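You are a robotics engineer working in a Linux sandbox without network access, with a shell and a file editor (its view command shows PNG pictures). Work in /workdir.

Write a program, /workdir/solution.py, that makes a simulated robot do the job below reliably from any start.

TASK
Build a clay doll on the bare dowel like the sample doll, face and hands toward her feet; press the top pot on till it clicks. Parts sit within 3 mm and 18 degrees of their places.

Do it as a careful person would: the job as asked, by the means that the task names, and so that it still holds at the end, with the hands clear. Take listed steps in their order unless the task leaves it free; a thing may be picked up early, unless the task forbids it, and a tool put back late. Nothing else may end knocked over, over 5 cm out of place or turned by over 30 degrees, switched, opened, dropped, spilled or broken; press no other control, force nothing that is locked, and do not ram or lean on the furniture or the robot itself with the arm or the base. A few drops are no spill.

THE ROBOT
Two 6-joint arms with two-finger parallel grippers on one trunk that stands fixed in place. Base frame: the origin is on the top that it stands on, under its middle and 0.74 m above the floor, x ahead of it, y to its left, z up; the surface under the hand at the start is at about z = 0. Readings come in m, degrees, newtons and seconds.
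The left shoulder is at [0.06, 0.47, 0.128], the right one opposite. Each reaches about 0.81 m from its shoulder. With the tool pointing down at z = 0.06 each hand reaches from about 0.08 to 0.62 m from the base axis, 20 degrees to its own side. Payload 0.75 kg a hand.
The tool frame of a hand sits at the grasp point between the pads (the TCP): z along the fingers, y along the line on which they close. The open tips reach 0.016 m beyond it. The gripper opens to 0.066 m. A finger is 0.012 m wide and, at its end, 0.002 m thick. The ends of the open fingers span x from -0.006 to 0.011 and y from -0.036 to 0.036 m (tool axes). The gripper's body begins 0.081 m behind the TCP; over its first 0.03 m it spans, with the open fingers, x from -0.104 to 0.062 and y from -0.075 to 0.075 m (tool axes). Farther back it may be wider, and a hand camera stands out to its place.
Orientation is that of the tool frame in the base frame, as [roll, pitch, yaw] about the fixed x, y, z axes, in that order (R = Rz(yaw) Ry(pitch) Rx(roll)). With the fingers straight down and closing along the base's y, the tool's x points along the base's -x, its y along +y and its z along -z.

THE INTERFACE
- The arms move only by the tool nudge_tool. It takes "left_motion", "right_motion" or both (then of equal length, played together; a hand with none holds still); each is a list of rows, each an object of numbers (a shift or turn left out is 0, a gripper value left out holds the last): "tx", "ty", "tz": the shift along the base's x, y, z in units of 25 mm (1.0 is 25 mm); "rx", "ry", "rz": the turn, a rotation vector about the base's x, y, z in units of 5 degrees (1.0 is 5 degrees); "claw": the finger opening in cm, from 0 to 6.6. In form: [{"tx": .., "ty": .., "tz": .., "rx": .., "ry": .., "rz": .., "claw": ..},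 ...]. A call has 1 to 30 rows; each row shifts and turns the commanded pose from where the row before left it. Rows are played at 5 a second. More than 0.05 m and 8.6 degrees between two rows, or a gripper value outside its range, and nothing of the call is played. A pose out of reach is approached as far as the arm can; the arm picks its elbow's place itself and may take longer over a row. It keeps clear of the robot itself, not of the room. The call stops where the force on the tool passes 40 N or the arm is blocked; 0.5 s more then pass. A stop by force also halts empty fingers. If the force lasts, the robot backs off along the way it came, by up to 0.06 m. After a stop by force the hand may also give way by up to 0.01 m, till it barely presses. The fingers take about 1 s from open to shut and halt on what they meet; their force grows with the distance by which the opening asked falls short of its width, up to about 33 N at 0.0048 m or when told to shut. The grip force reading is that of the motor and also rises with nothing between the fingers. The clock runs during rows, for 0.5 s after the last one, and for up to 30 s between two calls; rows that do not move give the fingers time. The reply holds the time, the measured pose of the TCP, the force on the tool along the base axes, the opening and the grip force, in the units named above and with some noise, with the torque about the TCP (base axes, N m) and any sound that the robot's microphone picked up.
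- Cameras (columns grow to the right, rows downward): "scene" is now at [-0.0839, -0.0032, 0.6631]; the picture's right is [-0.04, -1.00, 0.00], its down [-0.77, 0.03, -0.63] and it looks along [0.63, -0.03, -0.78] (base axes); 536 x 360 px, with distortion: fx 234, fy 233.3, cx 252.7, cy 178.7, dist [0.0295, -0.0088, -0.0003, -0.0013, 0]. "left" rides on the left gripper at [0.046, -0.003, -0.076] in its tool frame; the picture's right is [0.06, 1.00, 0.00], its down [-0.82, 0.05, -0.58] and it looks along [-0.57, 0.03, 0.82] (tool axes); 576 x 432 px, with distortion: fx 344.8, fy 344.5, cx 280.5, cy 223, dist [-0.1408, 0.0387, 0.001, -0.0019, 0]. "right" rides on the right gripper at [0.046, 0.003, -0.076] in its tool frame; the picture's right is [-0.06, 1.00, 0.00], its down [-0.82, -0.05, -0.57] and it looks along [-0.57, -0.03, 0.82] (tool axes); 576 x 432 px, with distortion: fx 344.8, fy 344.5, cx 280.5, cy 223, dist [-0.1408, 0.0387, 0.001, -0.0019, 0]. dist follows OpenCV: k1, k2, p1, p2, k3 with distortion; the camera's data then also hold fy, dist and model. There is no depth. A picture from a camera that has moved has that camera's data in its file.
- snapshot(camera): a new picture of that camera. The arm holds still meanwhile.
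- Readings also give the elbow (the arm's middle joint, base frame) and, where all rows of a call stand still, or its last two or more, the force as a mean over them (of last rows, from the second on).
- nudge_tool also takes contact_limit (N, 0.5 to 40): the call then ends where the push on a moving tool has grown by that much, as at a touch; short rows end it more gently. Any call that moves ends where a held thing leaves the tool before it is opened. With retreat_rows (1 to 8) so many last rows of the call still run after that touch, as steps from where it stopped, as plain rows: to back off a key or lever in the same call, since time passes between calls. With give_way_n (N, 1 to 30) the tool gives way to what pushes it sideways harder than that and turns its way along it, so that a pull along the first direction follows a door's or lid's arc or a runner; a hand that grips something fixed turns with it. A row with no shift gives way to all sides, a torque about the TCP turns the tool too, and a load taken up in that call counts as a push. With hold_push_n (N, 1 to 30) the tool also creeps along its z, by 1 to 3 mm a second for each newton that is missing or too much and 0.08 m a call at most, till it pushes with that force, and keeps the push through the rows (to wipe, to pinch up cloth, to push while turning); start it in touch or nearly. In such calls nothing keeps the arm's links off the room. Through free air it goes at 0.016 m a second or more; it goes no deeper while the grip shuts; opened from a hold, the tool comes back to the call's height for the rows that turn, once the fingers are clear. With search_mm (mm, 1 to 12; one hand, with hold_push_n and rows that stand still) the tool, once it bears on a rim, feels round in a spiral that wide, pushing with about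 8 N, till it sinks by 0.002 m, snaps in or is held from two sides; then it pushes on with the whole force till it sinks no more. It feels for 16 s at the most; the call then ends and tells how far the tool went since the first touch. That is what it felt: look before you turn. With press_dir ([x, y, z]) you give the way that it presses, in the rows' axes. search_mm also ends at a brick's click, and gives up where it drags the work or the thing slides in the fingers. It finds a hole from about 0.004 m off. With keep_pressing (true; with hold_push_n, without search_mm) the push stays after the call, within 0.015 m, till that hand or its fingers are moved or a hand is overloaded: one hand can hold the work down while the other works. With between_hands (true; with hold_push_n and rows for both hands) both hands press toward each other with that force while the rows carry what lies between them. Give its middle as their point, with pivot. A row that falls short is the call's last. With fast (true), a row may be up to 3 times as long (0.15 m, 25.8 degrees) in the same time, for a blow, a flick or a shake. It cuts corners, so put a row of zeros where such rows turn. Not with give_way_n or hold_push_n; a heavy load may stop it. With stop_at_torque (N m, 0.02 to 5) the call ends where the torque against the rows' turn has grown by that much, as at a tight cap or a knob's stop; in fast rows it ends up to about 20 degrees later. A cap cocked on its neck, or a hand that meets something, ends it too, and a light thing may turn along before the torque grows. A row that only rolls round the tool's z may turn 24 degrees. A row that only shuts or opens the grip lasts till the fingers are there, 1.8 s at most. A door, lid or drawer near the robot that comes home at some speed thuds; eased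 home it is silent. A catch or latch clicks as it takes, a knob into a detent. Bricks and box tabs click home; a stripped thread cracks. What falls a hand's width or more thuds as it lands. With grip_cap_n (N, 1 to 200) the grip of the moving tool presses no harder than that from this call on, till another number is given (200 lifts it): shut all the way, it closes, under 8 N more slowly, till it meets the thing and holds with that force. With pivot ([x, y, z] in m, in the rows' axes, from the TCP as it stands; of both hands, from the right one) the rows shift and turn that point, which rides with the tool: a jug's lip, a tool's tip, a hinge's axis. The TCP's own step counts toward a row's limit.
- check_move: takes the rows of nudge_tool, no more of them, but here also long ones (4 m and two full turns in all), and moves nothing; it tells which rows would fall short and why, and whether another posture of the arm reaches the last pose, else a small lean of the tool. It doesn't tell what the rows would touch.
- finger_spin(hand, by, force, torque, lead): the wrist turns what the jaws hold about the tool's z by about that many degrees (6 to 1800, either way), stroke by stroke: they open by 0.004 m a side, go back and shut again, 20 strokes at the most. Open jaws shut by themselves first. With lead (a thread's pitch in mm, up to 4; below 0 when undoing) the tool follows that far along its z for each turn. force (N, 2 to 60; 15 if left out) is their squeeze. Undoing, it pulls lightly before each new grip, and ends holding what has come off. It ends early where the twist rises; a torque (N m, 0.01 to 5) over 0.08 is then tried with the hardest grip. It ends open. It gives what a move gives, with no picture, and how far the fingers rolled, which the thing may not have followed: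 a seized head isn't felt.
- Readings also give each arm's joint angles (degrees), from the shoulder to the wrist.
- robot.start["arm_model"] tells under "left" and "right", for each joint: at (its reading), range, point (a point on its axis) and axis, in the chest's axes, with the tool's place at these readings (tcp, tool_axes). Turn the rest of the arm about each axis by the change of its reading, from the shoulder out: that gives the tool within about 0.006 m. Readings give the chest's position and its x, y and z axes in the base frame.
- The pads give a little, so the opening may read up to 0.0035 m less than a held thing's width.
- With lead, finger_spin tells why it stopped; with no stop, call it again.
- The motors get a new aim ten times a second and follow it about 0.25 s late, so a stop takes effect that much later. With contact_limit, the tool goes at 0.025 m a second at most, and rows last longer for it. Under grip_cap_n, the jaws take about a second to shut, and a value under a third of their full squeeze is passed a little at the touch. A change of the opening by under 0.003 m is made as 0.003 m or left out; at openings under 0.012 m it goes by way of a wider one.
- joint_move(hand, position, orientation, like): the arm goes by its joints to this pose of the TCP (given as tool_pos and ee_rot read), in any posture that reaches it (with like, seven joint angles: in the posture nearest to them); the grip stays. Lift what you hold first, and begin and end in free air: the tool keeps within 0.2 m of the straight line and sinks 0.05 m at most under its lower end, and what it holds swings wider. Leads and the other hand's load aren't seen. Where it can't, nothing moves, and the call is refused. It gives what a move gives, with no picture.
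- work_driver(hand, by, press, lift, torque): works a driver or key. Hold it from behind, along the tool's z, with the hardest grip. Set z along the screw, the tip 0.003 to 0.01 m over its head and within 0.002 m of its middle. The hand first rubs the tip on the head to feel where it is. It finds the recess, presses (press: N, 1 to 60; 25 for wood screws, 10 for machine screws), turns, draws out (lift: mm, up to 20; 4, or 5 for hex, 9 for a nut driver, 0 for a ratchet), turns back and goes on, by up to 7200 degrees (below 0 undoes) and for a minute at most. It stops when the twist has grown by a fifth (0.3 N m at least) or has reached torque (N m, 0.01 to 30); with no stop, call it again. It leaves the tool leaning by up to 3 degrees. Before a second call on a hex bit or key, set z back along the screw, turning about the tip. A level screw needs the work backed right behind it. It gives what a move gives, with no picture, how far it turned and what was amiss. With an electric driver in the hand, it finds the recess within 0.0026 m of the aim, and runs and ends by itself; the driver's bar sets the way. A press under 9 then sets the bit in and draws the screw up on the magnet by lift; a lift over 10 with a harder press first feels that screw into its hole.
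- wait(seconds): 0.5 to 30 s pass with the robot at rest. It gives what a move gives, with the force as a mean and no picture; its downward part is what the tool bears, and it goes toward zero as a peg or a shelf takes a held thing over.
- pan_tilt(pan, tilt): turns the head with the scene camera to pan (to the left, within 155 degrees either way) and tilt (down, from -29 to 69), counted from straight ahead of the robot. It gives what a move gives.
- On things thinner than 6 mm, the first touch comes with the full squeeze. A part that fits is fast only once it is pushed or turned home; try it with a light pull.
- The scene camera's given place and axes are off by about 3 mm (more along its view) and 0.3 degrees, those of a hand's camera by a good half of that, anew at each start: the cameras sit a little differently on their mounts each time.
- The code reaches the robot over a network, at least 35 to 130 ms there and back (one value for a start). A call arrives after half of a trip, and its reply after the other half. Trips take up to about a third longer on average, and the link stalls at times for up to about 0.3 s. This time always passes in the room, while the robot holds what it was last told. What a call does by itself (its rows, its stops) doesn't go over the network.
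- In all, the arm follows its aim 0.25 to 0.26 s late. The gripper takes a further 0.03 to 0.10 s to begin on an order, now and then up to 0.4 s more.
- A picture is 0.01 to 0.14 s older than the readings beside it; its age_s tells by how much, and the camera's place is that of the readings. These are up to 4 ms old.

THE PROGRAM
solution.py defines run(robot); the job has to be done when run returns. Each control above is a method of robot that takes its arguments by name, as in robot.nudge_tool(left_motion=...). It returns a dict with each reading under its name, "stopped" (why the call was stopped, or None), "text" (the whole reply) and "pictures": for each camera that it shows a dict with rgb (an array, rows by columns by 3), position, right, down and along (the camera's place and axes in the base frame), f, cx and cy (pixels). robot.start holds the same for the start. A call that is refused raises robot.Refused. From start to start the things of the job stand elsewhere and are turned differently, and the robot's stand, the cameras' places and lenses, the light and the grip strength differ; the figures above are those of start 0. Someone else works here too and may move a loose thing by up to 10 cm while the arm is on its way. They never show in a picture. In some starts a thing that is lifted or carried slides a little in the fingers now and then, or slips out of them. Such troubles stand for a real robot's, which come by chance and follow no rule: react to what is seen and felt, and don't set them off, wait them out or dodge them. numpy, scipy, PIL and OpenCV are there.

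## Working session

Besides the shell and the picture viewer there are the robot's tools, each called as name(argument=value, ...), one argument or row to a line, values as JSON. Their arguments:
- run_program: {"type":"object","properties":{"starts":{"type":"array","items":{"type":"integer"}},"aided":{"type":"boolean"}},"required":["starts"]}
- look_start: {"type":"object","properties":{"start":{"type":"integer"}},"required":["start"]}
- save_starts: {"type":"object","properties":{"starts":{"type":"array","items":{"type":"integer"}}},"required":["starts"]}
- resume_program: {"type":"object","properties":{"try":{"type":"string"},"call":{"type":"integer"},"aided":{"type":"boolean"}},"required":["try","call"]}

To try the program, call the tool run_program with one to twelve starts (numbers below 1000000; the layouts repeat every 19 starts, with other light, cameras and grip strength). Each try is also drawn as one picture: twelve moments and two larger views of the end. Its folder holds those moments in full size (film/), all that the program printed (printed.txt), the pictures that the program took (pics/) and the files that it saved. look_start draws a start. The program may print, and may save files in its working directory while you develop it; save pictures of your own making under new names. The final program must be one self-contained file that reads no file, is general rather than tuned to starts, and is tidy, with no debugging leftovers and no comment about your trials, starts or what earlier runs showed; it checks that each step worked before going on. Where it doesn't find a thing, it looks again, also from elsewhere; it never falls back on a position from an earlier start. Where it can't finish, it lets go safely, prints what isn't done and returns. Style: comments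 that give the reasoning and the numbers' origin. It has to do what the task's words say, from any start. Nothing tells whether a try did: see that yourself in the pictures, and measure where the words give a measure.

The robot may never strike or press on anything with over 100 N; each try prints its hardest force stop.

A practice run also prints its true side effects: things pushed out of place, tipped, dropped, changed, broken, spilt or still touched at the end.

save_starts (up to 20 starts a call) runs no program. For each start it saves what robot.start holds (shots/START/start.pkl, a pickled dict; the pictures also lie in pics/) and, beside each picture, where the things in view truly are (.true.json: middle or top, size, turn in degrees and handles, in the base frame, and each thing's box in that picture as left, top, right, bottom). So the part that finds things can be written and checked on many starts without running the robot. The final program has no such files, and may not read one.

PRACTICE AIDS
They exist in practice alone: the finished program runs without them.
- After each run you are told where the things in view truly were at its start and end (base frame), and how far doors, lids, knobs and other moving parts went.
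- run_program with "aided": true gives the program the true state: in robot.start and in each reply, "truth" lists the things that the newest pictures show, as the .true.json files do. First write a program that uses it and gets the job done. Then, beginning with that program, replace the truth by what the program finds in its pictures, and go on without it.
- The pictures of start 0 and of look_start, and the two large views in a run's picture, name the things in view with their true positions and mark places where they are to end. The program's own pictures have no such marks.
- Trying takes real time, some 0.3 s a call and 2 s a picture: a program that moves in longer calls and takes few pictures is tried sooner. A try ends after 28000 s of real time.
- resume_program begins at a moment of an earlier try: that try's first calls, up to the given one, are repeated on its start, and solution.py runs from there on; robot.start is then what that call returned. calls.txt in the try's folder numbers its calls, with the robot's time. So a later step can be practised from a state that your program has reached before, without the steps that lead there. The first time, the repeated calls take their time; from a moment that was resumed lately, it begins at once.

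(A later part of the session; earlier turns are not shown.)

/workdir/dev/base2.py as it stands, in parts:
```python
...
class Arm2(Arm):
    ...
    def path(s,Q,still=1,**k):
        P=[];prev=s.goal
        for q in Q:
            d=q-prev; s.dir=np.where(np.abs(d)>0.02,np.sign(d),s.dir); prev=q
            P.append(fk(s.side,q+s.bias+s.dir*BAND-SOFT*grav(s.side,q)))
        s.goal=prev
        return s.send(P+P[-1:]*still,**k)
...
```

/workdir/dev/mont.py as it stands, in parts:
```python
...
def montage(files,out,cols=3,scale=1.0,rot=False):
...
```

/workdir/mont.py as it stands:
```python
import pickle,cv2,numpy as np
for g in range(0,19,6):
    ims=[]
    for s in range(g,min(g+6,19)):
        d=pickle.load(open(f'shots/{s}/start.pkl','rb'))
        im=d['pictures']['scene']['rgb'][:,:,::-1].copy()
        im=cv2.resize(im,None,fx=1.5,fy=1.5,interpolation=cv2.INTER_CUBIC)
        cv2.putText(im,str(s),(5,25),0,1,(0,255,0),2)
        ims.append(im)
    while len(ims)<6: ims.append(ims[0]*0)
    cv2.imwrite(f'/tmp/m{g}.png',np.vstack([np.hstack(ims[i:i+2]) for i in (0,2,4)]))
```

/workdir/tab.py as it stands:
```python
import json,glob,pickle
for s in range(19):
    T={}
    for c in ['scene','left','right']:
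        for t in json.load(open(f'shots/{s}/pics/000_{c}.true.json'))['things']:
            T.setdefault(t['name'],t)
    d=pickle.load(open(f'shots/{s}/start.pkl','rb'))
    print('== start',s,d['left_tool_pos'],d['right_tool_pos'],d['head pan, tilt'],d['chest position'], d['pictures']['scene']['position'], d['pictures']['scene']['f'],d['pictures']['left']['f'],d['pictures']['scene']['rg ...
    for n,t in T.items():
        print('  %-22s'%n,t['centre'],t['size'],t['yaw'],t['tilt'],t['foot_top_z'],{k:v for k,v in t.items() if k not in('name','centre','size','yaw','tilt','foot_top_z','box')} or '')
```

```bash
cd /workdir; cat dev/cal0.py; cat solution.py | sed -n '/^def run/,$p'; python3 tab.py | head -80
```

```text
exec(open('/workdir/dev/vis0.py').read())
import sys
def calib(path,x,names=('frill','necklace','pad','large','small','stand','dowel')):
    L=[e for e in pickle.load(open(path+'/log.pkl','rb')) if e['kind']=='snap' and e['tag']=='cal']
    T=sum([e['truth'] for e in L],[]); V=[View(e['pic']) for e in L]
    med=np.median([e['pic']['rgb'].mean(2) for e in L],0); mask=cv2.dilate((med<55).astype('u1'),np.ones((9,9),'u1'))
    for Lr in (12,9,6,4,3,2,2):
        M=[]
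        for v,e in zip(V,L):
            set_cam(v,e,x); m=[]
            for n in names:
                p,R,_=true_pose(n,T)
                if (p-v.C)@v.R[2]<0.05 or (p+[0,0,.2*(n=='dowel')]-v.C)@v.R[2]<0.03: continue
                o=outline(v,[lathe(a) for a in PROF[n]],p,R); s,ok=edges(v,o[:,3:5],o[:,5:7],Lr); o=o[ok];s=s[ok]
                k=mask[o[:,4].astype(int),o[:,3].astype(int)]==0
                m.append(np.c_[p+o[:,:3]@R.T,o[:,3:5]+o[:,5:7]*s[:,None],o[:,5:7]][k])
            M.append(np.vstack(m))
        def res(x):
            o=[]
            for v,e,m in zip(V,L,M):
                set_cam(v,e,x); o.append(((v.project(m[:,:3])-m[:,3:5])*m[:,5:7]).sum(1))
            return np.concatenate(o)
        s=least_squares(res,x,loss='cauchy',f_scale=Lr/3); x=s.x
    print(path,x,np.median(np.abs(s.fun)),len(s.fun)); return x,V,L,T
if __name__=='__main__':
  for path in sys.argv[1:]:
    x,V,L,T=calib(path,np.array([0,0,0,2,4.1,-2.5,0,0,0,0,0,0.]))
  from mont import montage
  ims=[]
  for v in V[1:5]:
    im=None
    for n in PROF:
        p,R,_=true_pose(n,T); im=draw(v,outline(v,[lathe(a) for a in PROF[n]],p,R,5)[:,3:5],1.5,im=im)
    ims.append(im)
  montage(ims,'/tmp/a.png',2)
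def run(robot):
    L, A = Arm2(robot,'left'), Arm2(robot,'right',[-1.38,0.66,-1.01,1.97,4.44,-2.86])
    L.lmove(L.p+[0,0,0.06], toolR(0,88),step=0.03)
    L.lmove([0.34,0.22,0.32], toolR(-60,65),step=0.03)
    L.lmove([0.20,0.12,0.25], toolR(-35,40),step=0.03)
    def look(n,left=True):
        A.snap(n); L.take(A.d)
        if left: L.snap(n)
        T=LOG[-1]['truth']+LOG[-2].get('truth',[]) if left else LOG[-1]['truth']
        print(n,A.d['time'],'w',A.w,A.d['right_gripper_force'],'tcp',A.tp*1000,'err',A.err(),'F',A.F,tr({'truth':T},'large'),tr({'truth':T},'stand'))
    R=toolR(80,50); c=np.array([0.315,-0.06,0.009+0.013]); g=R[:,2]*0.008
    A.jmove(c-g+[0,-0.04,0.08],R)
    A.lmove(c-g+[0,-0.02,0.05]); look('pre',False); c[:2]=tr(LOG[-1],'large')[0][:2]
    A.lmove(c-g+[0,0,0.06])
    A.lmove(c-g+[0,0,0.04],step=0.004); A.learn()
    A.lmove(c-g+[0,0,0.02],step=0.004); print(A.err());A.learn()
    A.lmove(c-g+[0,0,0.008],step=0.003); print(A.err())
    A.aim(c-g,R,0,step=0.002); look('at',False)
    A.claw(0); look('shut',False)
    A.lmove(c-g+[0,0,0.05]); look('lift',False)
    top=np.array([0.335,0.03,0.222+0.013]); R=toolR(88,50); g=R[:,2]*0.008
    A.lmove(top-g+[0,-0.07,0.04],R,step=0.02)
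    A.lmove(top-g+[0,0,0.05]); A.lmove(top-g+[0,0,0.03],step=0.003);print(A.err()); A.learn()
    A.lmove(top-g+[0,0,0.015],step=0.003);print(A.err()); A.learn()
    A.lmove(top-g+[0,0,0.008],step=0.002);print(A.err())
    A.aim(top-g,R,0.005);print(A.err()); A.aim(top-g,R,0.003);look('over')
    for dz in (-0.003,-0.01,-0.02,-0.04,-0.08,-0.12):
        d=A.lmove(top-g+[0,0,dz],step=0.002 if dz>-0.02 else 0.005,contact_limit=15); look('down %g'%dz)
        if d['stopped']: break
    A.claw(6.6); look('open');print(A.d['text'][-300:])
    save()
== start 0 [0.3384, 0.1003, 0.2254] [0.308, -0.1739, 0.29] [-2.4, 50.8] [0.0001, -0.0001, 0.128] [-0.0839 -0.0032  0.6631] 234.0 344.8 (360, 536, 3) (432, 576, 3)
  doll skirt             [0.274, -0.205, 0.025] [0.058, 0.058, 0.034] -47.0 18 [-0.004, 0.054] 
  doll frill             [0.297, 0.135, 0.023] [0.049, 0.049, 0.028] 88.0 0 [0.009, 0.037] 
  doll bodice            [0.517, 0.035, 0.018] [0.052, 0.043, 0.036] -155.0 0 [0.0, 0.036] 
  doll necklace          [0.425, -0.07, 0.014] [0.025, 0.025, 0.009] 90.0 0 [0.009, 0.018] 
  doll head              [0.515, -0.067, 0.018] [0.039, 0.052, 0.036] 49.0 0 [0.0, 0.036] 
  pot pad                [0.4, 0.136, 0.014] [0.03, 0.03, 0.009] 106.0 0 [0.009, 0.018] 
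  large water pot        [0.315, -0.06, 0.025] [0.043, 0.043, 0.032] 28.0 0 [0.009, 0.041] 
  small water pot        [0.526, -0.17, 0.013] [0.03, 0.03, 0.025] 158.0 0 [0.0, 0.025] 
  doll stand             [0.335, 0.03, 0.115] [0.09, 0.09, 0.213] 90.0 0 [0.009, 0.222] 
  sample doll            [0.337, 0.265, 0.122] [0.09, 0.095, 0.226] 90.0 0 [0.009, 0.235] 
  narrow project board   [0.375, 0.03, 0.005] [0.6, 0.19, 0.009] 90.0 0 [0.0, 0.009] 
== start 1 [0.3269, 0.1336, 0.2261] [0.2921, -0.1991, 0.2974] [-15.5, 60.4] [-0.0001, 0.0, 0.1279] [-0.0962 -0.0177  0.6511] 255.0 344.8 (360, 536, 3) (432, 576, 3)
  doll skirt             [0.397, -0.115, 0.022] [0.058, 0.058, 0.034] 69.0 10 [-0.002, 0.045] 
  doll frill             [0.357, 0.232, 0.023] [0.049, 0.049, 0.028] 121.0 0 [0.009, 0.037] 
  doll bodice            [0.365, -0.199, 0.027] [0.052, 0.043, 0.036] 116.0 0 [0.009, 0.045] 
  doll necklace          [0.155, 0.007, 0.005] [0.025, 0.025, 0.009] -85.0 0 [0.0, 0.009] 
  doll head              [0.262, 0.128, 0.027] [0.039, 0.052, 0.036] 33.0 0 [0.009, 0.045] 
  pot pad                [0.405, 0.042, 0.005] [0.03, 0.03, 0.009] -69.0 0 [0.0, 0.009] 
  large water pot        [0.343, 0.008, 0.025] [0.043, 0.043, 0.032] -77.0 0 [0.009, 0.041] 
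  small water pot        [0.086, -0.277, 0.013] [0.03, 0.03, 0.025] -113.0 0 [0.0, 0.025] 
  sample doll            [0.237, 0.265, 0.122] [0.09, 0.095, 0.226] 90.0 0 [0.009, 0.235] 
  doll stand             [0.235, 0.03, 0.115] [0.09, 0.09, 0.213] 90.0 0 [0.009, 0.222] 
  narrow project board   [0.275, 0.03, 0.005] [0.6, 0.19, 0.009] 90.0 0 [0.0, 0.009] 
== start 2 [0.3944, 0.4717, 0.2022] [0.2825, -0.3094, 0.3318] [-5.3, 56.1] [0.0, -0.0001, 0.1281] [-0.0893 -0.0066  0.6562] 213.6 344.8 (360, 536, 3) (432, 576, 3)
  doll skirt             [0.132, -0.267, 0.017] [0.058, 0.058, 0.034] -162.0 0 [0.0, 0.034] 
  doll frill             [0.102, 0.063, 0.014] [0.049, 0.049, 0.028] 169.0 0 [0.0, 0.028] 
  doll bodice            [0.401, -0.351, 0.018] [0.052, 0.043, 0.036] -42.0 0 [0.0, 0.036] 
  doll necklace          [0.349, -0.025, 0.014] [0.025, 0.025, 0.009] 78.0 0 [0.009, 0.018] 
  doll head              [0.115, -0.026, 0.018] [0.039, 0.052, 0.036] -1.0 0 [0.0, 0.036] 
  pot pad                [0.355, -0.199, 0.014] [0.03, 0.03, 0.009] 176.0 0 [0.009, 0.018] 
  large water pot        [0.23, -0.17, 0.025] [0.043, 0.043, 0.032] 90.0 0 [0.009, 0.041] 
  small water pot        [0.123, -0.143, 0.013] [0.03, 0.03, 0.025] 33.0 0 [0.0, 0.025] 
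  sample doll            [0.237, 0.165, 0.122] [0.09, 0.095, 0.226] 90.0 0 [0.009, 0.235] 
  doll stand             [0.235, -0.07, 0.115] [0.09, 0.09, 0.213] 90.0 0 [0.009, 0.222] 
  narrow project board   [0.275, -0.07, 0.005] [0.6, 0.19, 0.009] 90.0 0 [0.0, 0.009] 
== start 3 [0.3952, 0.4687, 0.2426] [0.3587, -0.3766, 0.2496] [-10.9, 65.2] [-0.0, -0.0001, 0.128] [-0.1007 -0.0115  0.6457] 275.2 344.8 (360, 536, 3) (432, 576, 3)
  doll skirt             [0.106, -0.061, 0.017] [0.058, 0.058, 0.034] -78.0 0 [0.0, 0.034] 
  doll frill             [0.279, -0.139, 0.023] [0.049, 0.049, 0.028] 156.0 0 [0.009, 0.037] 
  doll bodice            [0.077, -0.165, 0.018] [0.052, 0.043, 0.036] -180.0 0 [0.0, 0.036] 
  doll necklace          [0.348, -0.011, 0.014] [0.025, 0.025, 0.009] 148.0 0 [0.009, 0.018] 
  doll head              [0.263, -0.218, 0.027] [0.039, 0.052, 0.036] -47.0 0 [0.009, 0.045] 
  pot pad                [0.14, -0.188, 0.005] [0.03, 0.03, 0.009] 126.0 0 [0.0, 0.009] 
  large water pot        [0.355, -0.126, 0.025] [0.043, 0.043, 0.032] 159.0 0 [0.009, 0.041] 
  small water pot        [0.415, -0.282, 0.013] [0.03, 0.03, 0.025] -70.0 0 [0.0, 0.025] 
  sample doll            [0.238, 0.215, 0.122] [0.09, 0.095, 0.226] 90.0 0 [0.009, 0.235] 
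  doll stand             [0.235, -0.02, 0.115] [0.09, 0.09, 0.213] 90.0 0 [0.009, 0.222] 
  narrow project board   [0.275, -0.02, 0.005] [0.6, 0.19, 0.009] 90.0 0 [0.0, 0.009] 
== start 4 [0.3419, 0.0846, 0.2246] [0.3334, -0.251, 0.2626] [-28.1, 56.1] [0.0, -0.0, 0.1281] [-0.0973 -0.0334  0.6561] 246.4 344.8 (360, 536, 3) (432, 576, 3)
  doll skirt             [0.259, -0.165, 0.022] [0.058, 0.058, 0.034] 62.0 11 [-0.002, 0.047] 
  doll frill             [0.527, -0.116, 0.014] [0.049, 0.049, 0.028] 168.0 0 [0.0, 0.028] 
  doll bodice            [0.407, -0.151, 0.027] [0.052, 0.043, 0.036] 32.0 0 [0.009, 0.045] 
  doll necklace          [0.292, -0.073, 0.014] [0.025, 0.025, 0.009] 135.0 0 [0.009, 0.018] 
  doll head              [0.228, 0.062, 0.018] [0.039, 0.052, 0.036] 130.0 0 [0.0, 0.036] 
  pot pad                [0.525, -0.187, 0.005] [0.03, 0.03, 0.009] -138.0 0 [0.0, 0.009] 
  large water pot        [0.361, -0.063, 0.025] [0.043, 0.043, 0.032] -93.0 0 [0.009, 0.041] 
  small water pot        [0.165, -0.152, 0.013] [0.03, 0.03, 0.025] 104.0 0 [0.0, 0.025] 
  doll stand             [0.335, 0.03, 0.115] [0.09, 0.09, 0.213] 90.0 0 [0.009, 0.222] 
  narrow project board   [0.375, 0.03, 0.005] [0.6, 0.19, 0.009] 90.0 0 [0.0, 0.009] 
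  sample doll            [0.338, 0.265, 0.122] [0.09, 0.095, 0.226] 90.0 0 [0.009, 0.235] 
== start 5 [0.3329, 0.1165, 0.2258] [0.3066, -0.1768, 0.2927] [1.8, 61.5] [-0.0, 0.0001, 0.1279] [-0.0951  0.0021  0.6498] 281.2 344.8 (360, 536, 3) (432, 576, 3)
  doll skirt             [0.327, 0.08, 0.025] [0.058, 0.058, 0.034] -169.0 18 [-0.002, 0.051] 
  doll frill             [0.042, 0.123, 0.014] [0.049, 0.049, 0.028] -150.0 0 [0.0, 0.028] 
  doll bodice            [0.285, -0.251, 0.027] [0.052, 0.043, 0.036] -145.0 0 [0.009, 0.045] 
  doll necklace          [0.275, -0.07, 0.014] [0.025, 0.025, 0.009] 90.0 0 [0.009, 0.018] 
  doll head              [0.305, 0.187, 0.027] [0.039, 0.052, 0.036] 51.0 0 [0.009, 0.045] 
  pot pad                [0.37, -0.009, 0.005] [0.03, 0.03, 0.009] -117.0 0 [0.0, 0.009] 
  large water pot        [0.18, -0.07, 0.025] [0.043, 0.043, 0.032] 90.0 0 [0.009, 0.041] 
  small water pot        [0.212, -0.132, 0.022] [0.03, 0.03, 0.025] -7.0 0 [0.009, 0.034] 
  sample doll            [0.188, 0.265, 0.122] [0.09, 0.095, 0.226] 90.0 0 [0.009, 0.235] 
  narrow project board   [0.225, 0.03, 0.005] [0.6, 0.19, 0.009] 90.0 0 [0.0, 0.009] 
  doll stand             [0.185, 0.03, 0.115] [0.09, 0.09, 0.213] 90.0 0 [0.009, 0.222] 
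== start 6 [0.3487, 0.0594, 0.2591] [0.3345, -0.2505, 0.2496] [-11.8, 53.1] [0.0, 0.0001, 0.1278] [-0.0875 -0.0152  0.66  ] 264.8 344.8 (360, 536, 3) (432, 576, 3)
  doll skirt             [0.242, -0.253, 0.017] [0.058, 0.058, 0.034] 13.0 0 [0.0, 0.034] 
  doll frill             [0.46, 0.204, 0.023] [0.049, 0.049, 0.028] -123.0 0 [0.009, 0.037] 
  doll bodice            [0.499, -0.206, 0.02] [0.052, 0.043, 0.036] -54.0 82 [-0.016, 0.055] 
  doll necklace          [0.427, 0.0, 0.014] [0.025, 0.025, 0.009] -74.0 0 [0.009, 0.018] 
  doll head              [0.5, -0.095, 0.018] [0.039, 0.052, 0.036] -15.0 0 [0.0, 0.036] 
  pot pad                [0.521, -0.01, 0.005] [0.03, 0.03, 0.009] 102.0 0 [0.0, 0.009] 
  large water pot        [0.351, -0.074, 0.025] [0.043, 0.043, 0.032] -53.0 0 [0.009, 0.041] Traceback (most recent call last):
  File "/workdir/tab.py", line 10, in <module>
    print('  %-22s'%n,t['centre'],t['size'],t['yaw'],t['tilt'],t['foot_top_z'],{k:v for k,v in t.items() if k not in('name','centre','size','yaw','tilt','foot_top_z','box')} or '')
    ~~~~~^^^^^^^^^^^^^^^^^^^^^^^^^^^^^^^^^^^^^^^^^^^^^^^^^^^^^^^^^^^^^^^^^^^^^^^^^^^^^^^^^^^^^^^^^^^^^^^^^^^^^^^^^^^^^^^^^^^^^^^^^^^^^^^^^^^^^^^^^^^^^^^^^^^^^^^^^^^^^^^^^^^^^^^^^^^
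BrokenPipeError: [Errno 32] Broken pipe
```

View /workdir/start0/pics/000_scene.png

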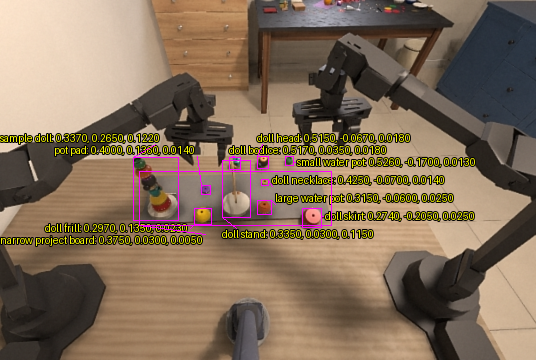

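```bash
cd /workdir; ls runs/008_start0 runs/008_start0/film runs/008_start0/pics runs/003_start0/pics; cat dev/show.py dev/mont.py; cat runs/008_start0/printed.txt
```

```text
runs/003_start0/pics:
000_left.json
000_left.png
000_right.json
000_right.png
000_scene.json
000_scene.png
006_left.json
006_left.png
008_left.json
008_left.png
010_left.json
010_left.png
013_left.json
013_left.png
017_left.json
017_left.png
019_left.json
019_left.png
023_right.json
023_right.png
025_right.json
025_right.png
029_right.json
029_right.png
031_right.json
031_right.png
035_right.json
035_right.png
037_right.json
037_right.png
041_right.json
041_right.png
043_right.json
043_right.png
047_right.json
047_right.png
049_right.json
049_right.png
053_right.json
053_right.png
055_right.json
055_right.png

runs/008_start0:
calls.txt
film
film.png
log.pkl
pics
printed.txt
solution.py

runs/008_start0/film:
00_0s.png
01_5s.png
02_13s.png
03_13s.png
04_19s.png
05_24s.png
06_31s.png
07_38s.png
08_44s.png
09_44s.png
10_50s.png
11_52s.png

runs/008_start0/pics:
000_left.json
000_left.png
000_right.json
000_right.png
000_scene.json
000_scene.png
008_right.json
008_right.png
016_right.json
016_right.png
018_right.json
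018_right.png
020_right.json
020_right.png
030_right.json
030_right.png
031_left.json
031_left.png
034_right.json
034_right.png
035_left.json
035_left.png
037_right.json
037_right.png
038_left.json
038_left.png
040_right.json
040_right.png
041_left.json
041_left.png
044_right.json
044_right.png
045_left.json
045_left.png
047_right.json
047_right.png
048_left.json
048_left.png
import pickle,sys,cv2
sys.path.insert(0,'/workdir/dev')
from mont import montage
L=[e for e in pickle.load(open(sys.argv[1]+'/log.pkl','rb')) if e['kind']=='snap']
sel=eval(sys.argv[2]); ims=[]
for i in sel:
    e=L[i]; im=e['pic']['rgb'][:,:,::-1].copy()
    if e['side']!='scene': im=im[::-1,::-1].copy()
    cv2.putText(im,f"{i} {e['side']} {e['tag']}",(4,20),0,0.7,(0,255,0),2); ims.append(im)
montage(ims,'/tmp/a.png',int(sys.argv[3]),float(sys.argv[4]))
import sys,cv2,numpy as np,os
def montage(files,out,cols=3,scale=1.0,rot=False):
    ims=[]
    for f in files:
        im=cv2.imread(f) if isinstance(f,str) else f
        if rot: im=im[::-1,::-1].copy()
        if scale!=1: im=cv2.resize(im,None,fx=scale,fy=scale,interpolation=cv2.INTER_AREA if scale<1 else cv2.INTER_CUBIC)
        if isinstance(f,str): cv2.putText(im,os.path.basename(f)[:-4],(4,14),0,0.5,(0,255,0),1)
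        ims.append(im)
    H=max(i.shape[0] for i in ims); W=max(i.shape[1] for i in ims)
    ims=[cv2.copyMakeBorder(i,0,H-i.shape[0],0,W-i.shape[1],cv2.BORDER_CONSTANT) for i in ims]
    while len(ims)%cols: ims.append(ims[0]*0)
    cv2.imwrite(out,np.vstack([np.hstack(ims[i:i+cols]) for i in range(0,len(ims),cols)]))
if __name__=='__main__':
    montage(sys.argv[4:],sys.argv[1],int(sys.argv[2]),float(sys.argv[3]))
pre 14.7 w 0.066 0.1 tcp [313.82 -86.44  77.58] err [-0.29 -1.38 -0.55 -0.13  0.15 -0.07] F [-5.  -4.1  1.5] ([0.338, -0.129, 0.025], 29.0, 0) ([0.335, 0.03, 0.115], 90.0, 0)
[-0.13 -0.09 -0.14  0.02 -0.1   0.27]
[ 0.15 -0.27 -0.4   0.05  0.07 -0.11]
at 24.1 w 0.066 0.0 tcp [ 337.47 -133.85   27.74] err [ 0.36  0.22 -0.38  0.31 -0.06 -0.28] F [1.1 1.5 2.6] ([0.338, -0.129, 0.025], 29.0, 0) ([0.335, 0.03, 0.115], 90.0, 0)
shut 25.9 w 0.0409 33.4 tcp [ 338.19 -135.09   26.55] err [ 1.08 -1.03 -1.58 -0.06 -0.04 -0.73] F [2.1 1.3 2.7] ([0.345, -0.13, 0.025], 28.0, 0) ([0.335, 0.03, 0.115], 90.0, 0)
lift 27.8 w 0.0409 33.2 tcp [ 337.93 -134.94   76.78] err [ 0.83 -0.88 -1.35 -0.25  0.13 -0.57] F [ 0.3 -0.3 -5.7] ([0.345, -0.129, 0.075], 28.0, 0) ([0.335, 0.03, 0.115], 90.0, 0)
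[-0.54  0.94 -2.87 -0.32  0.16  0.1 ]
[-1.47  0.99 -0.84 -0.23  0.29  0.33]
[-0.73  0.21  0.4   0.16 -0.07 -0.16]
[-0.31  0.78  1.19  0.37 -0.15 -0.24]
over 42.4 w 0.0409 32.6 tcp [333.7   24.89 243.28] err [-1.12  0.03 -0.85  0.18 -0.05 -0.28] F [ 7.3 10.   3.6] ([0.338, 0.031, 0.243], 36.0, 1) ([0.335, 0.03, 0.115], 90.0, 0)
down -0.003 44.2 w 0.0409 33.0 tcp [333.86  24.53 237.98] err [-0.96 -0.33 -0.15  0.33 -0.17 -0.02] F [6.3 9.5 2.1] ([0.338, 0.031, 0.238], 36.0, 1) ([0.335, 0.03, 0.115], 90.0, 0)
down -0.01 46.1 w 0.0409 33.3 tcp [334.2   24.55 237.89] err [-0.62 -0.31  6.76  0.82 -0.56 -0.18] F [5.5 8.2 5.4] ([0.338, 0.031, 0.238], 36.0, 2) ([0.335, 0.03, 0.115], 90.0, 0)
down -0.02 47.9 w 0.0409 32.1 tcp [334.44  25.57 237.43] err [-0.38  0.71 16.3   2.13 -0.9  -0.49] F [ 0.1 -1.6  9.6] ([0.339, 0.032, 0.238], 36.0, 0) ([0.335, 0.03, 0.116], 90.0, 0)
NOTE stopped in row 6 (right hand): the held thing left the tool; the commanded pose is now the measured one ['stopped in row 6 (right hand): the held thing left the tool; the commanded pose is now the measured one']
down -0.04 50.2 w 0.0073 0.0 tcp [336.94  23.   204.11] err [ 2.12 -1.86  2.98  0.27 -0.69 -0.21] F [ 0.4 -0.7  2.5] ([0.341, 0.042, 0.233], 23.0, 27) ([0.337, 0.035, 0.117], 96.0, 2)
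open 52.0 w 0.0657 0.1 tcp [336.82  22.79 203.85] err [ 2.   -2.08  2.72  0.18 -0.61 -0.14] F [2.4 1.9 0.5] ([0.345, 0.034, 0.231], 26.0, 26) ([0.34, 0.031, 0.115], 96.0, 0)
.1
right_joint angles: [54.8, 18.7, 0.0, 78.4, 25.3, 47.1, -43.0]
right_elbow: [0.148, -0.345, 0.393]
right joints allow a turn about the tool's z of: [210.0, -130.0]
chest position: [0.0001, -0.0001, 0.128]
chest axes: [[1.0, 0.0, 0.0], [0.0, 1.0, 0.0], [0.0, 0.0, 1.0]]
head pan, tilt: [-2.4, 50.8]
```

```bash
cd /workdir; python3 dev/show.py runs/008_start0 "[0,1,2,4,5,9]" 3 1.0
```

```text
(no output)
```

View /tmp/a.png

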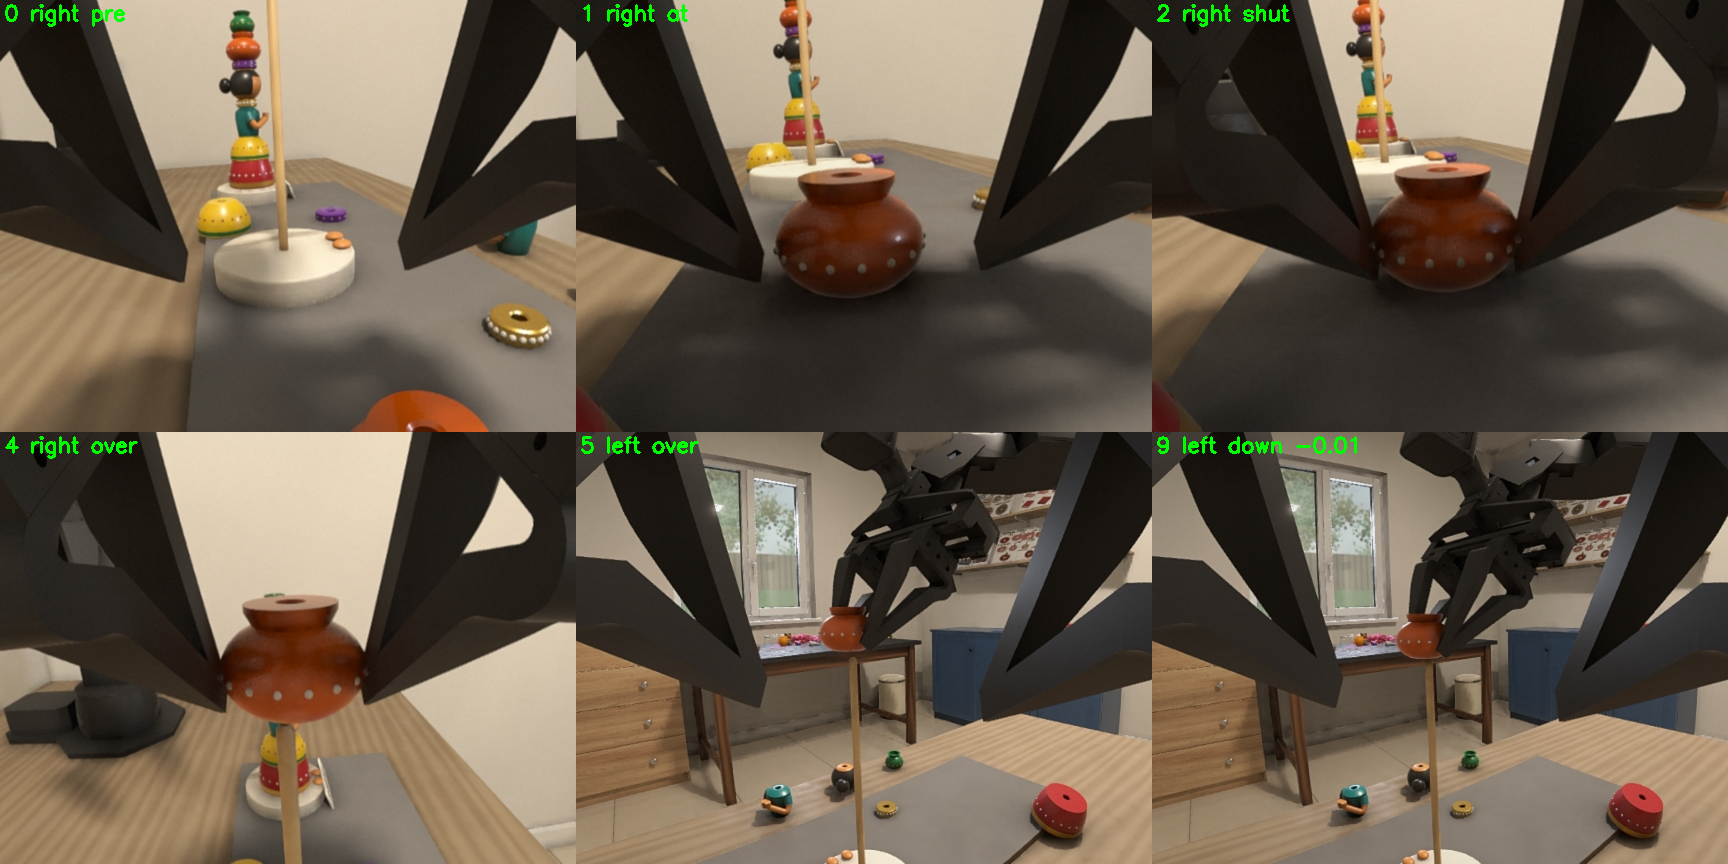

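```bash
cd /workdir; python3 - <<'E'
import sys,glob,cv2
sys.path.insert(0,'dev')
from mont import montage
f=sorted(glob.glob('runs/003_start0/pics/0[0-9][0-9]_*t.png'))[2:]
montage(f,'/tmp/a.png',4,0.8,rot=True)
f=[f'shots/{i}/pics/000_scene.png' for i in (1,2,3,5,6,8,9,12,16)]
import os
print(os.listdir('shots/1'),os.listdir('shots/1/pics'))
montage(f,'/tmp/b.png',3,1.1)
E
```

```text
['start.pkl', 'pics'] ['000_scene.png', '000_left.json', '000_left.png', '000_scene.json', '000_scene.true.json', '000_right.true.json', '000_right.png', '000_left.true.json', '000_right.json']
```

View /tmp/a.png

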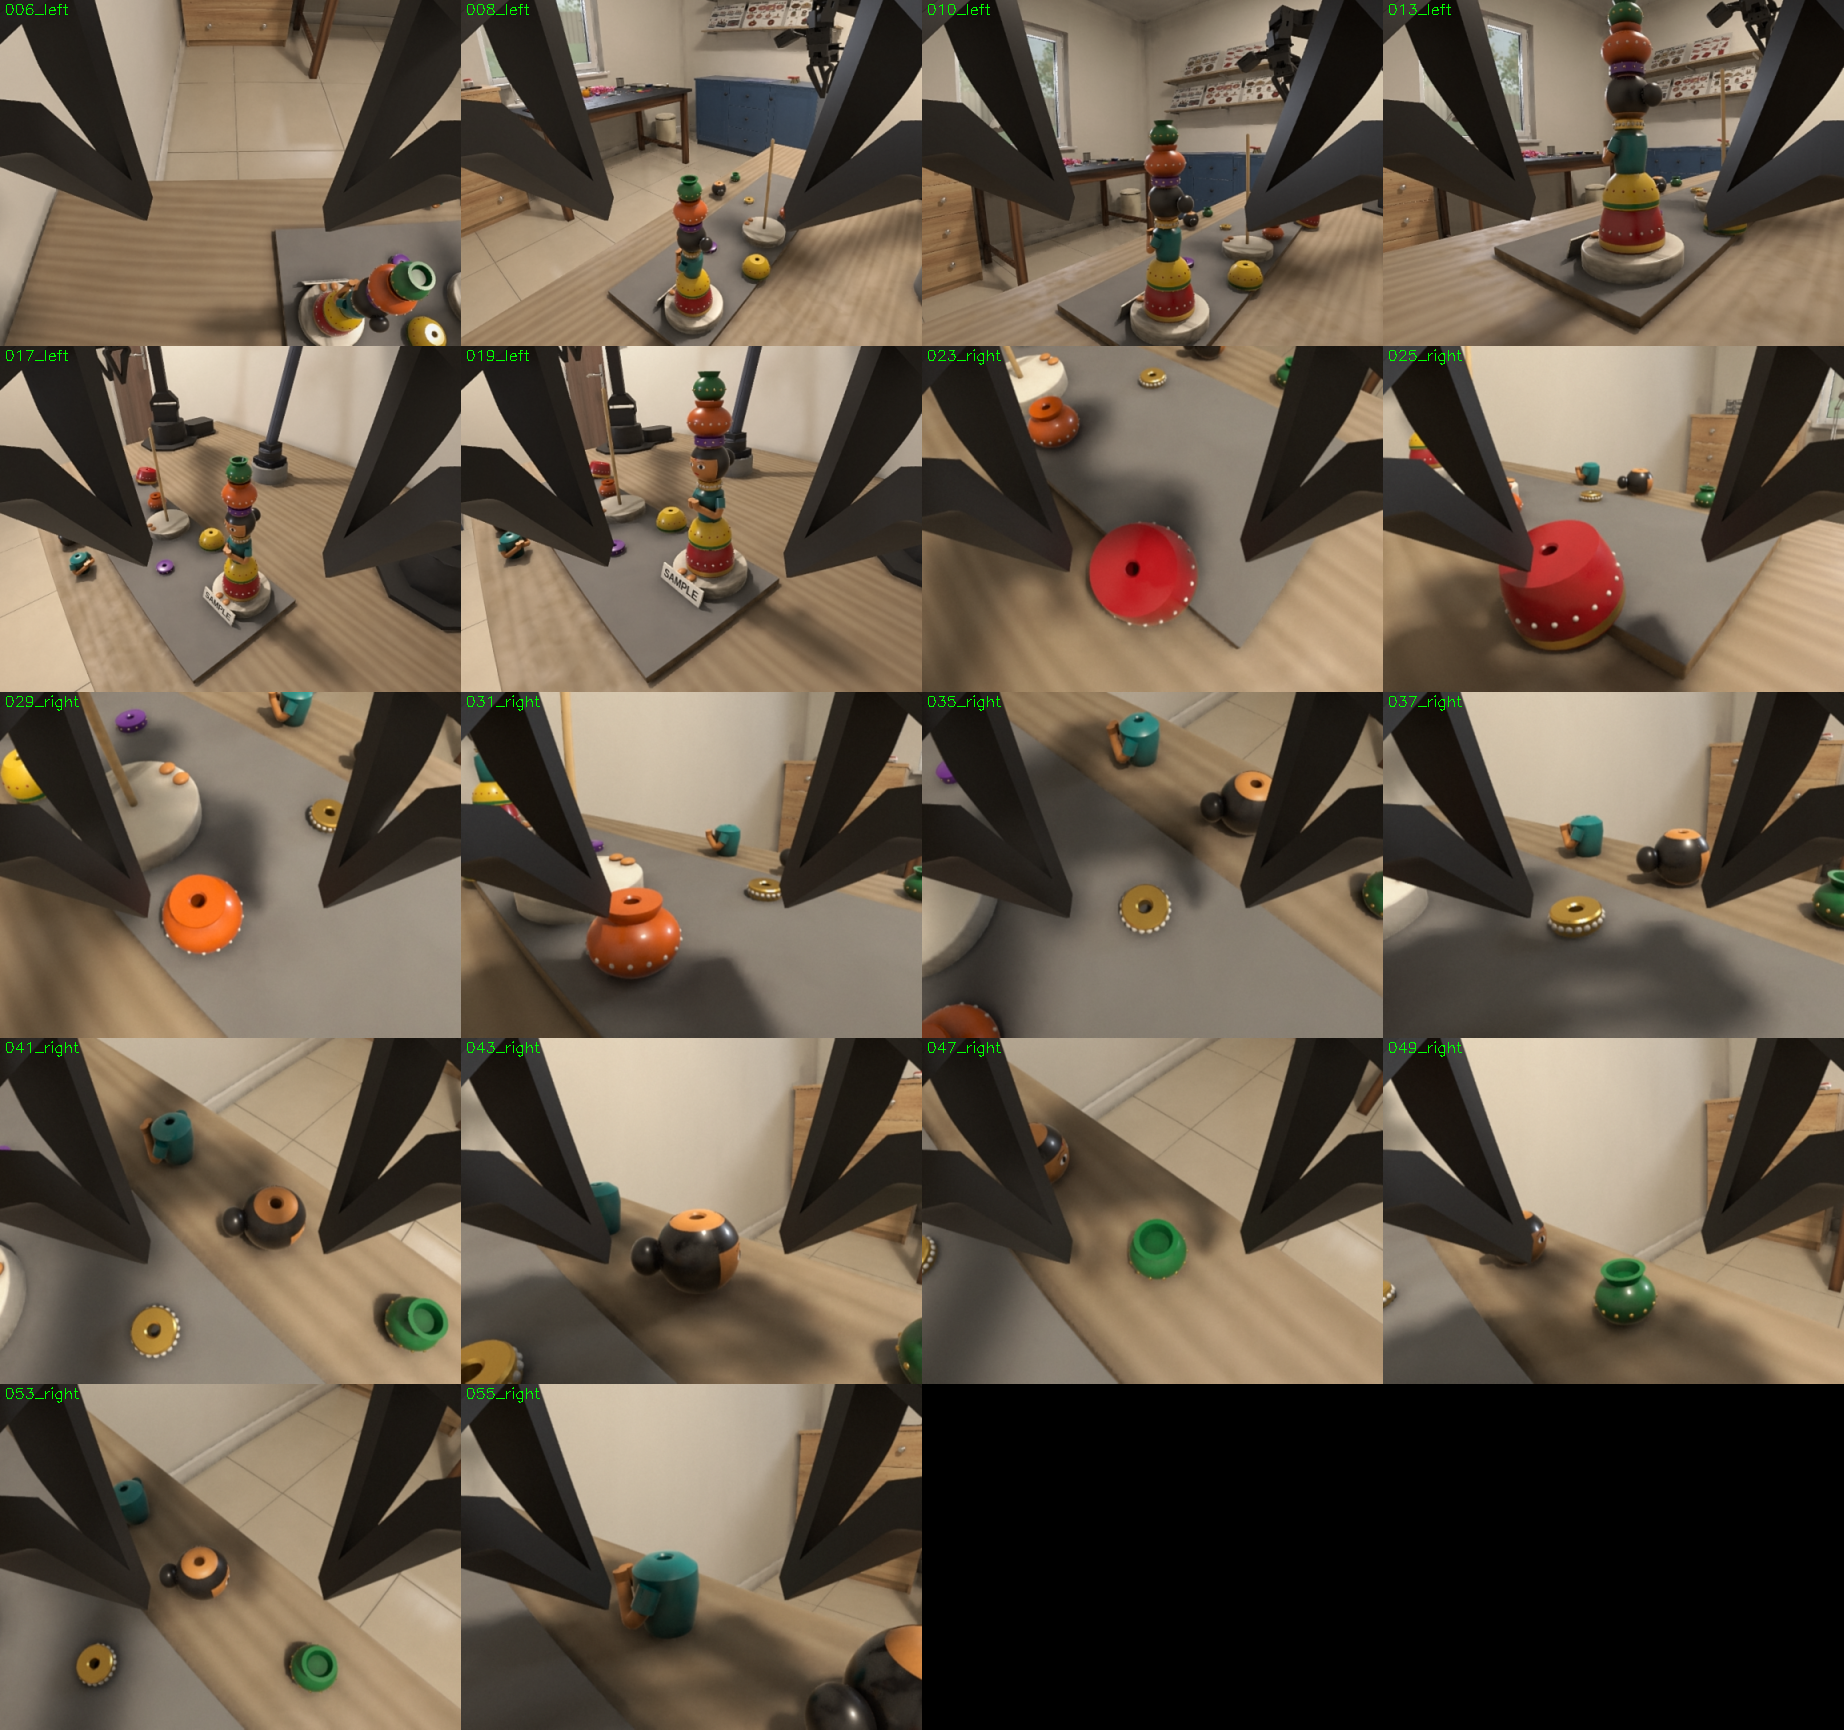

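View /tmp/b.png

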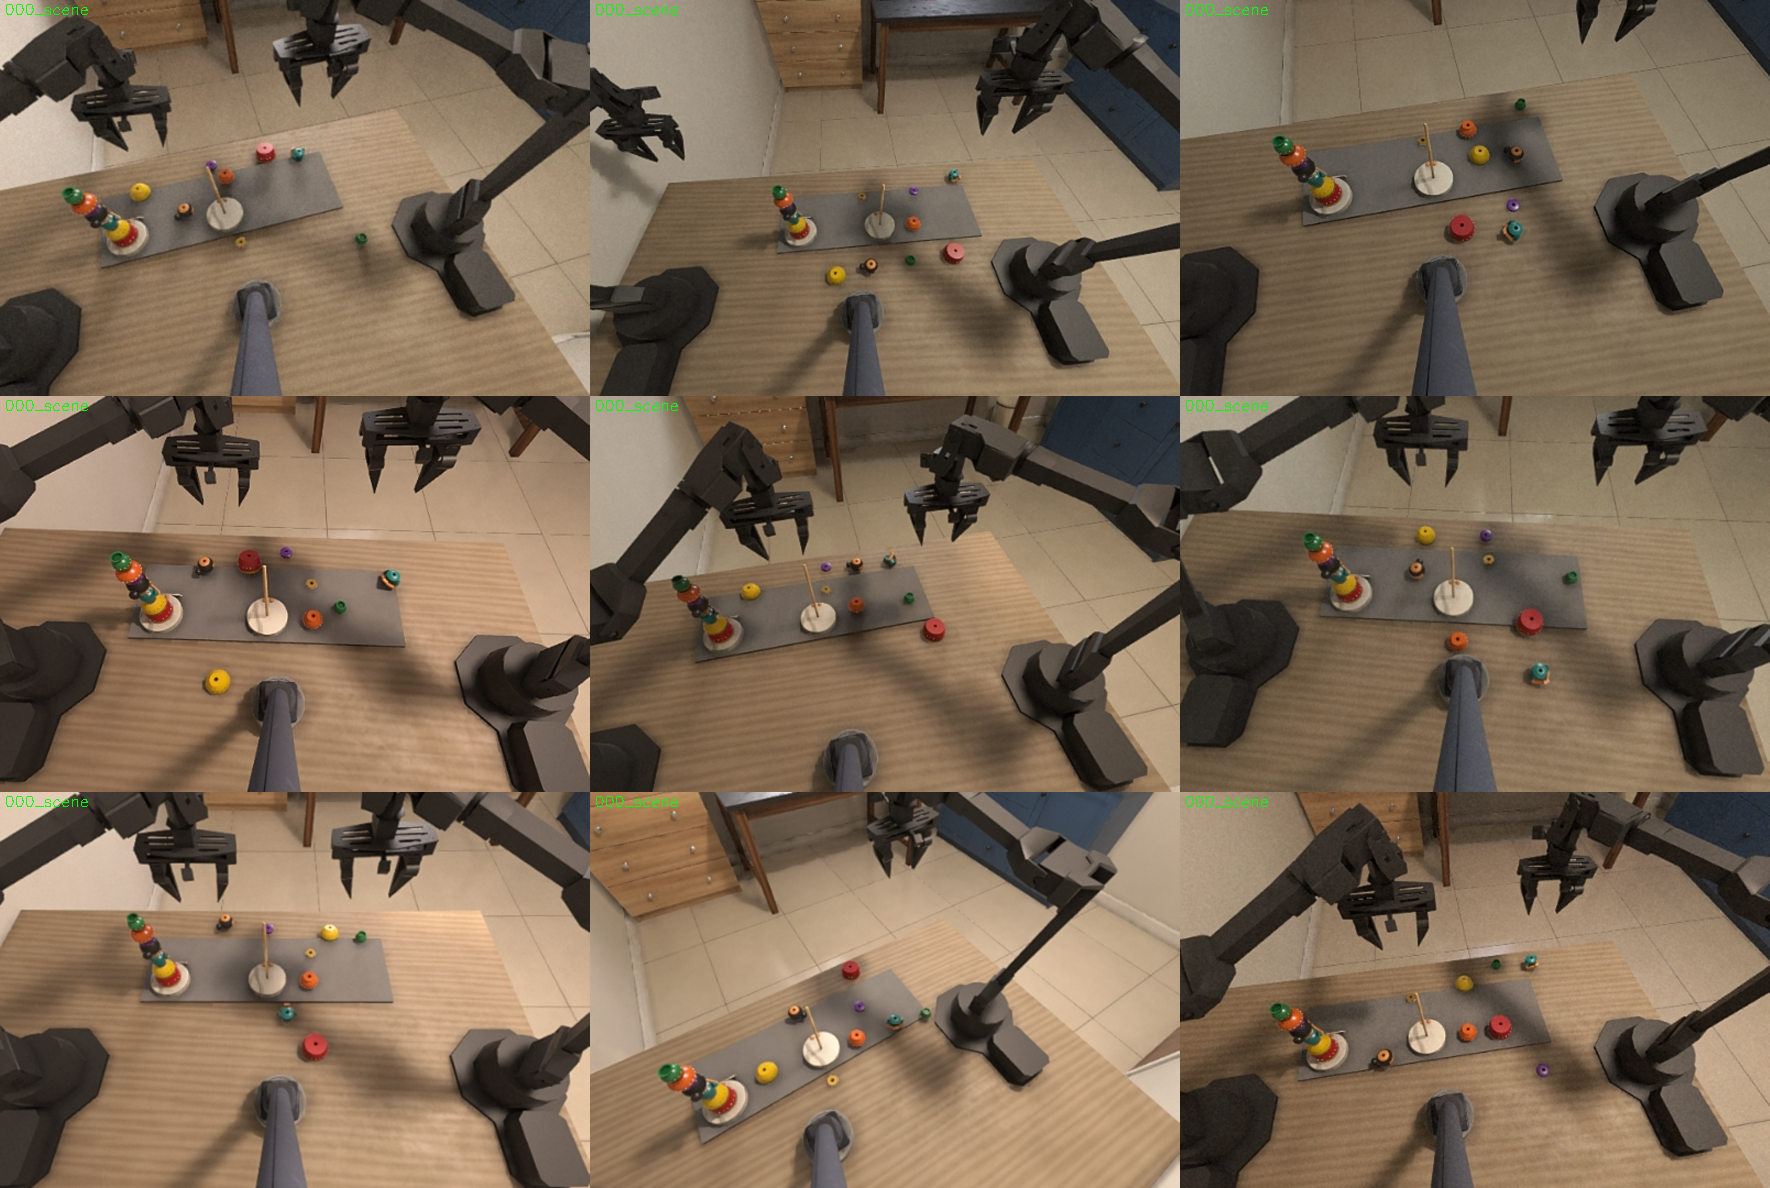

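save_starts(
  starts=[19,20,21,22,23,24,25,26,27,28,29,30,31,32,33,34,35,36,37,44],
)

```text
shots/19: start.pkl, pics/000_scene.true.json, pics/000_right.true.json, pics/000_left.true.json
shots/20: start.pkl, pics/000_scene.true.json, pics/000_right.true.json, pics/000_left.true.json
shots/21: start.pkl, pics/000_scene.true.json, pics/000_right.true.json, pics/000_left.true.json
shots/22: start.pkl, pics/000_scene.true.json, pics/000_right.true.json, pics/000_left.true.json
shots/23: start.pkl, pics/000_scene.true.json, pics/000_right.true.json, pics/000_left.true.json
shots/24: start.pkl, pics/000_scene.true.json, pics/000_right.true.json, pics/000_left.true.json
shots/25: start.pkl, pics/000_scene.true.json, pics/000_right.true.json, pics/000_left.true.json
shots/26: start.pkl, pics/000_scene.true.json, pics/000_right.true.json, pics/000_left.true.json
shots/27: start.pkl, pics/000_scene.true.json, pics/000_right.true.json, pics/000_left.true.json
shots/28: start.pkl, pics/000_scene.true.json, pics/000_right.true.json, pics/000_left.true.json
shots/29: start.pkl, pics/000_scene.true.json, pics/000_right.true.json, pics/000_left.true.json
shots/30: start.pkl, pics/000_scene.true.json, pics/000_right.true.json, pics/000_left.true.json
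shots/31: start.pkl, pics/000_scene.true.json, pics/000_right.true.json, pics/000_left.true.json
shots/32: start.pkl, pics/000_scene.true.json, pics/000_right.true.json, pics/000_left.true.json
shots/33: start.pkl, pics/000_scene.true.json, pics/000_right.true.json, pics/000_left.true.json
shots/34: start.pkl, pics/000_scene.true.json, pics/000_right.true.json, pics/000_left.true.json
shots/35: start.pkl, pics/000_scene.true.json, pics/000_right.true.json, pics/000_left.true.json
shots/36: start.pkl, pics/000_scene.true.json, pics/000_right.true.json, pics/000_left.true.json
shots/37: start.pkl, pics/000_scene.true.json, pics/000_right.true.json, pics/000_left.true.json
shots/44: start.pkl, pics/000_scene.true.json, pics/000_right.true.json, pics/000_left.true.json
```

```bash
cd /workdir; python3 - <<'E'
import pickle
d=pickle.load(open('shots/1/start.pkl','rb'))
print(d.keys()); print(d['text'][:1500])
p=d['pictures']['right']; print({k:v for k,v in p.items() if k!='rgb'})
L=pickle.load(open('runs/008_start0/log.pkl','rb'))
print([e for e in L if e['kind']=='move'][-2]['d']['text'])
E
```

```text
dict_keys(['stopped', 'text', 'time', 'left_tool_pos', 'left_ee_rot', 'left_contact_force', 'left_torque', 'left_grip_width', 'left_gripper_force', 'left_joint angles', 'left_elbow', 'right_tool_pos', 'right_ee_rot', 'right_contact_force', 'right_torque', 'right_grip_width', 'right_gripper_force', 'right_joint angles', 'right_elbow', 'chest position', 'chest axes', 'head pan, tilt', 'pictures', 'arm_model'])
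time: 0.0
left_tool_pos: [0.3269, 0.1336, 0.2261]
left_ee_rot: [179.1, -0.8, 179.7]
left_contact_force: [-0.5, 0.2, 0.1]
left_torque: [-0.01, 0.0, -0.01]
left_grip_width: 0.0659
left_gripper_force: 0.0
left_joint angles: [51.6, 14.9, 0.0, 70.8, 0.0, 95.6, 51.2]
left_elbow: [0.1442, 0.3649, 0.4029]
right_tool_pos: [0.2921, -0.1991, 0.2974]
right_ee_rot: [-179.1, -0.8, -179.7]
right_contact_force: [0.3, 0.4, 0.4]
right_torque: [-0.01, -0.03, -0.02]
right_grip_width: 0.0659
right_gripper_force: 0.2
right_joint angles: [49.4, 1.9, 0.0, 74.3, 0.1, 105.0, 49.0]
right_elbow: [0.105, -0.4171, 0.4259]
chest position: [-0.0001, 0.0, 0.1279]
chest axes: [[1.0, 0.0, 0.0], [0.0, 1.0, 0.0], [0.0, 0.0, 1.0]]
head pan, tilt: [-15.5, 60.4]
{'position': array([ 0.2471, -0.1958,  0.3744]), 'right': array([ 0.0533,  0.9984, -0.0178]), 'down': array([ 0.8256, -0.0341,  0.5632]), 'along': array([ 0.5617, -0.0447, -0.8261]), 'f': 344.8, 'cx': 280.5, 'cy': 223.0, 'fy': 344.5, 'dist': array([-0.1408,  0.0387,  0.001 , -0.0019,  0.    ]), 'model': 'radial', 'age_s': 0.048}
time: 50.2
left_tool_pos: [0.1998, 0.1199, 0.2433]
left_ee_rot: [178.7, 49.3, 144.0]
left_contact_force: [0.4, 1.2, 0.5]
left_torque: [0.03, -0.01, -0.05]
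left_grip_width: 0.066
left_gripper_force: 0.1
left_joint angles: [86.8, -16.7, 0.0, 118.0, -47.6, 54.5, 71.6]
left_elbow: [0.0581, 0.4989, 0.4319]
right_tool_pos: [0.3372, 0.031, 0.2087]
right_ee_rot: [-176.5, 42.2, -92.4]
right_contact_force: [0.4, -0.7, 2.5]
right_torque: [0.1, -0.04, 0.01]
right_grip_width: 0.0073
right_gripper_force: 0.0
right_joint angles: [54.8, 18.7, 0.0, 78.4, 25.3, 47.0, -43.0]
right_elbow: [0.148, -0.346, 0.393]
right joints allow a turn about the tool's z of: [210.0, -130.0]
chest position: [0.0001, -0.0001, 0.128]
chest axes: [[1.0, 0.0, 0.0], [0.0, 1.0, 0.0], [0.0, 0.0, 1.0]]
head pan, tilt: [-2.4, 50.8]
stopped in row 6 (right hand): the held thing left the tool; the commanded pose is now the measured one
```

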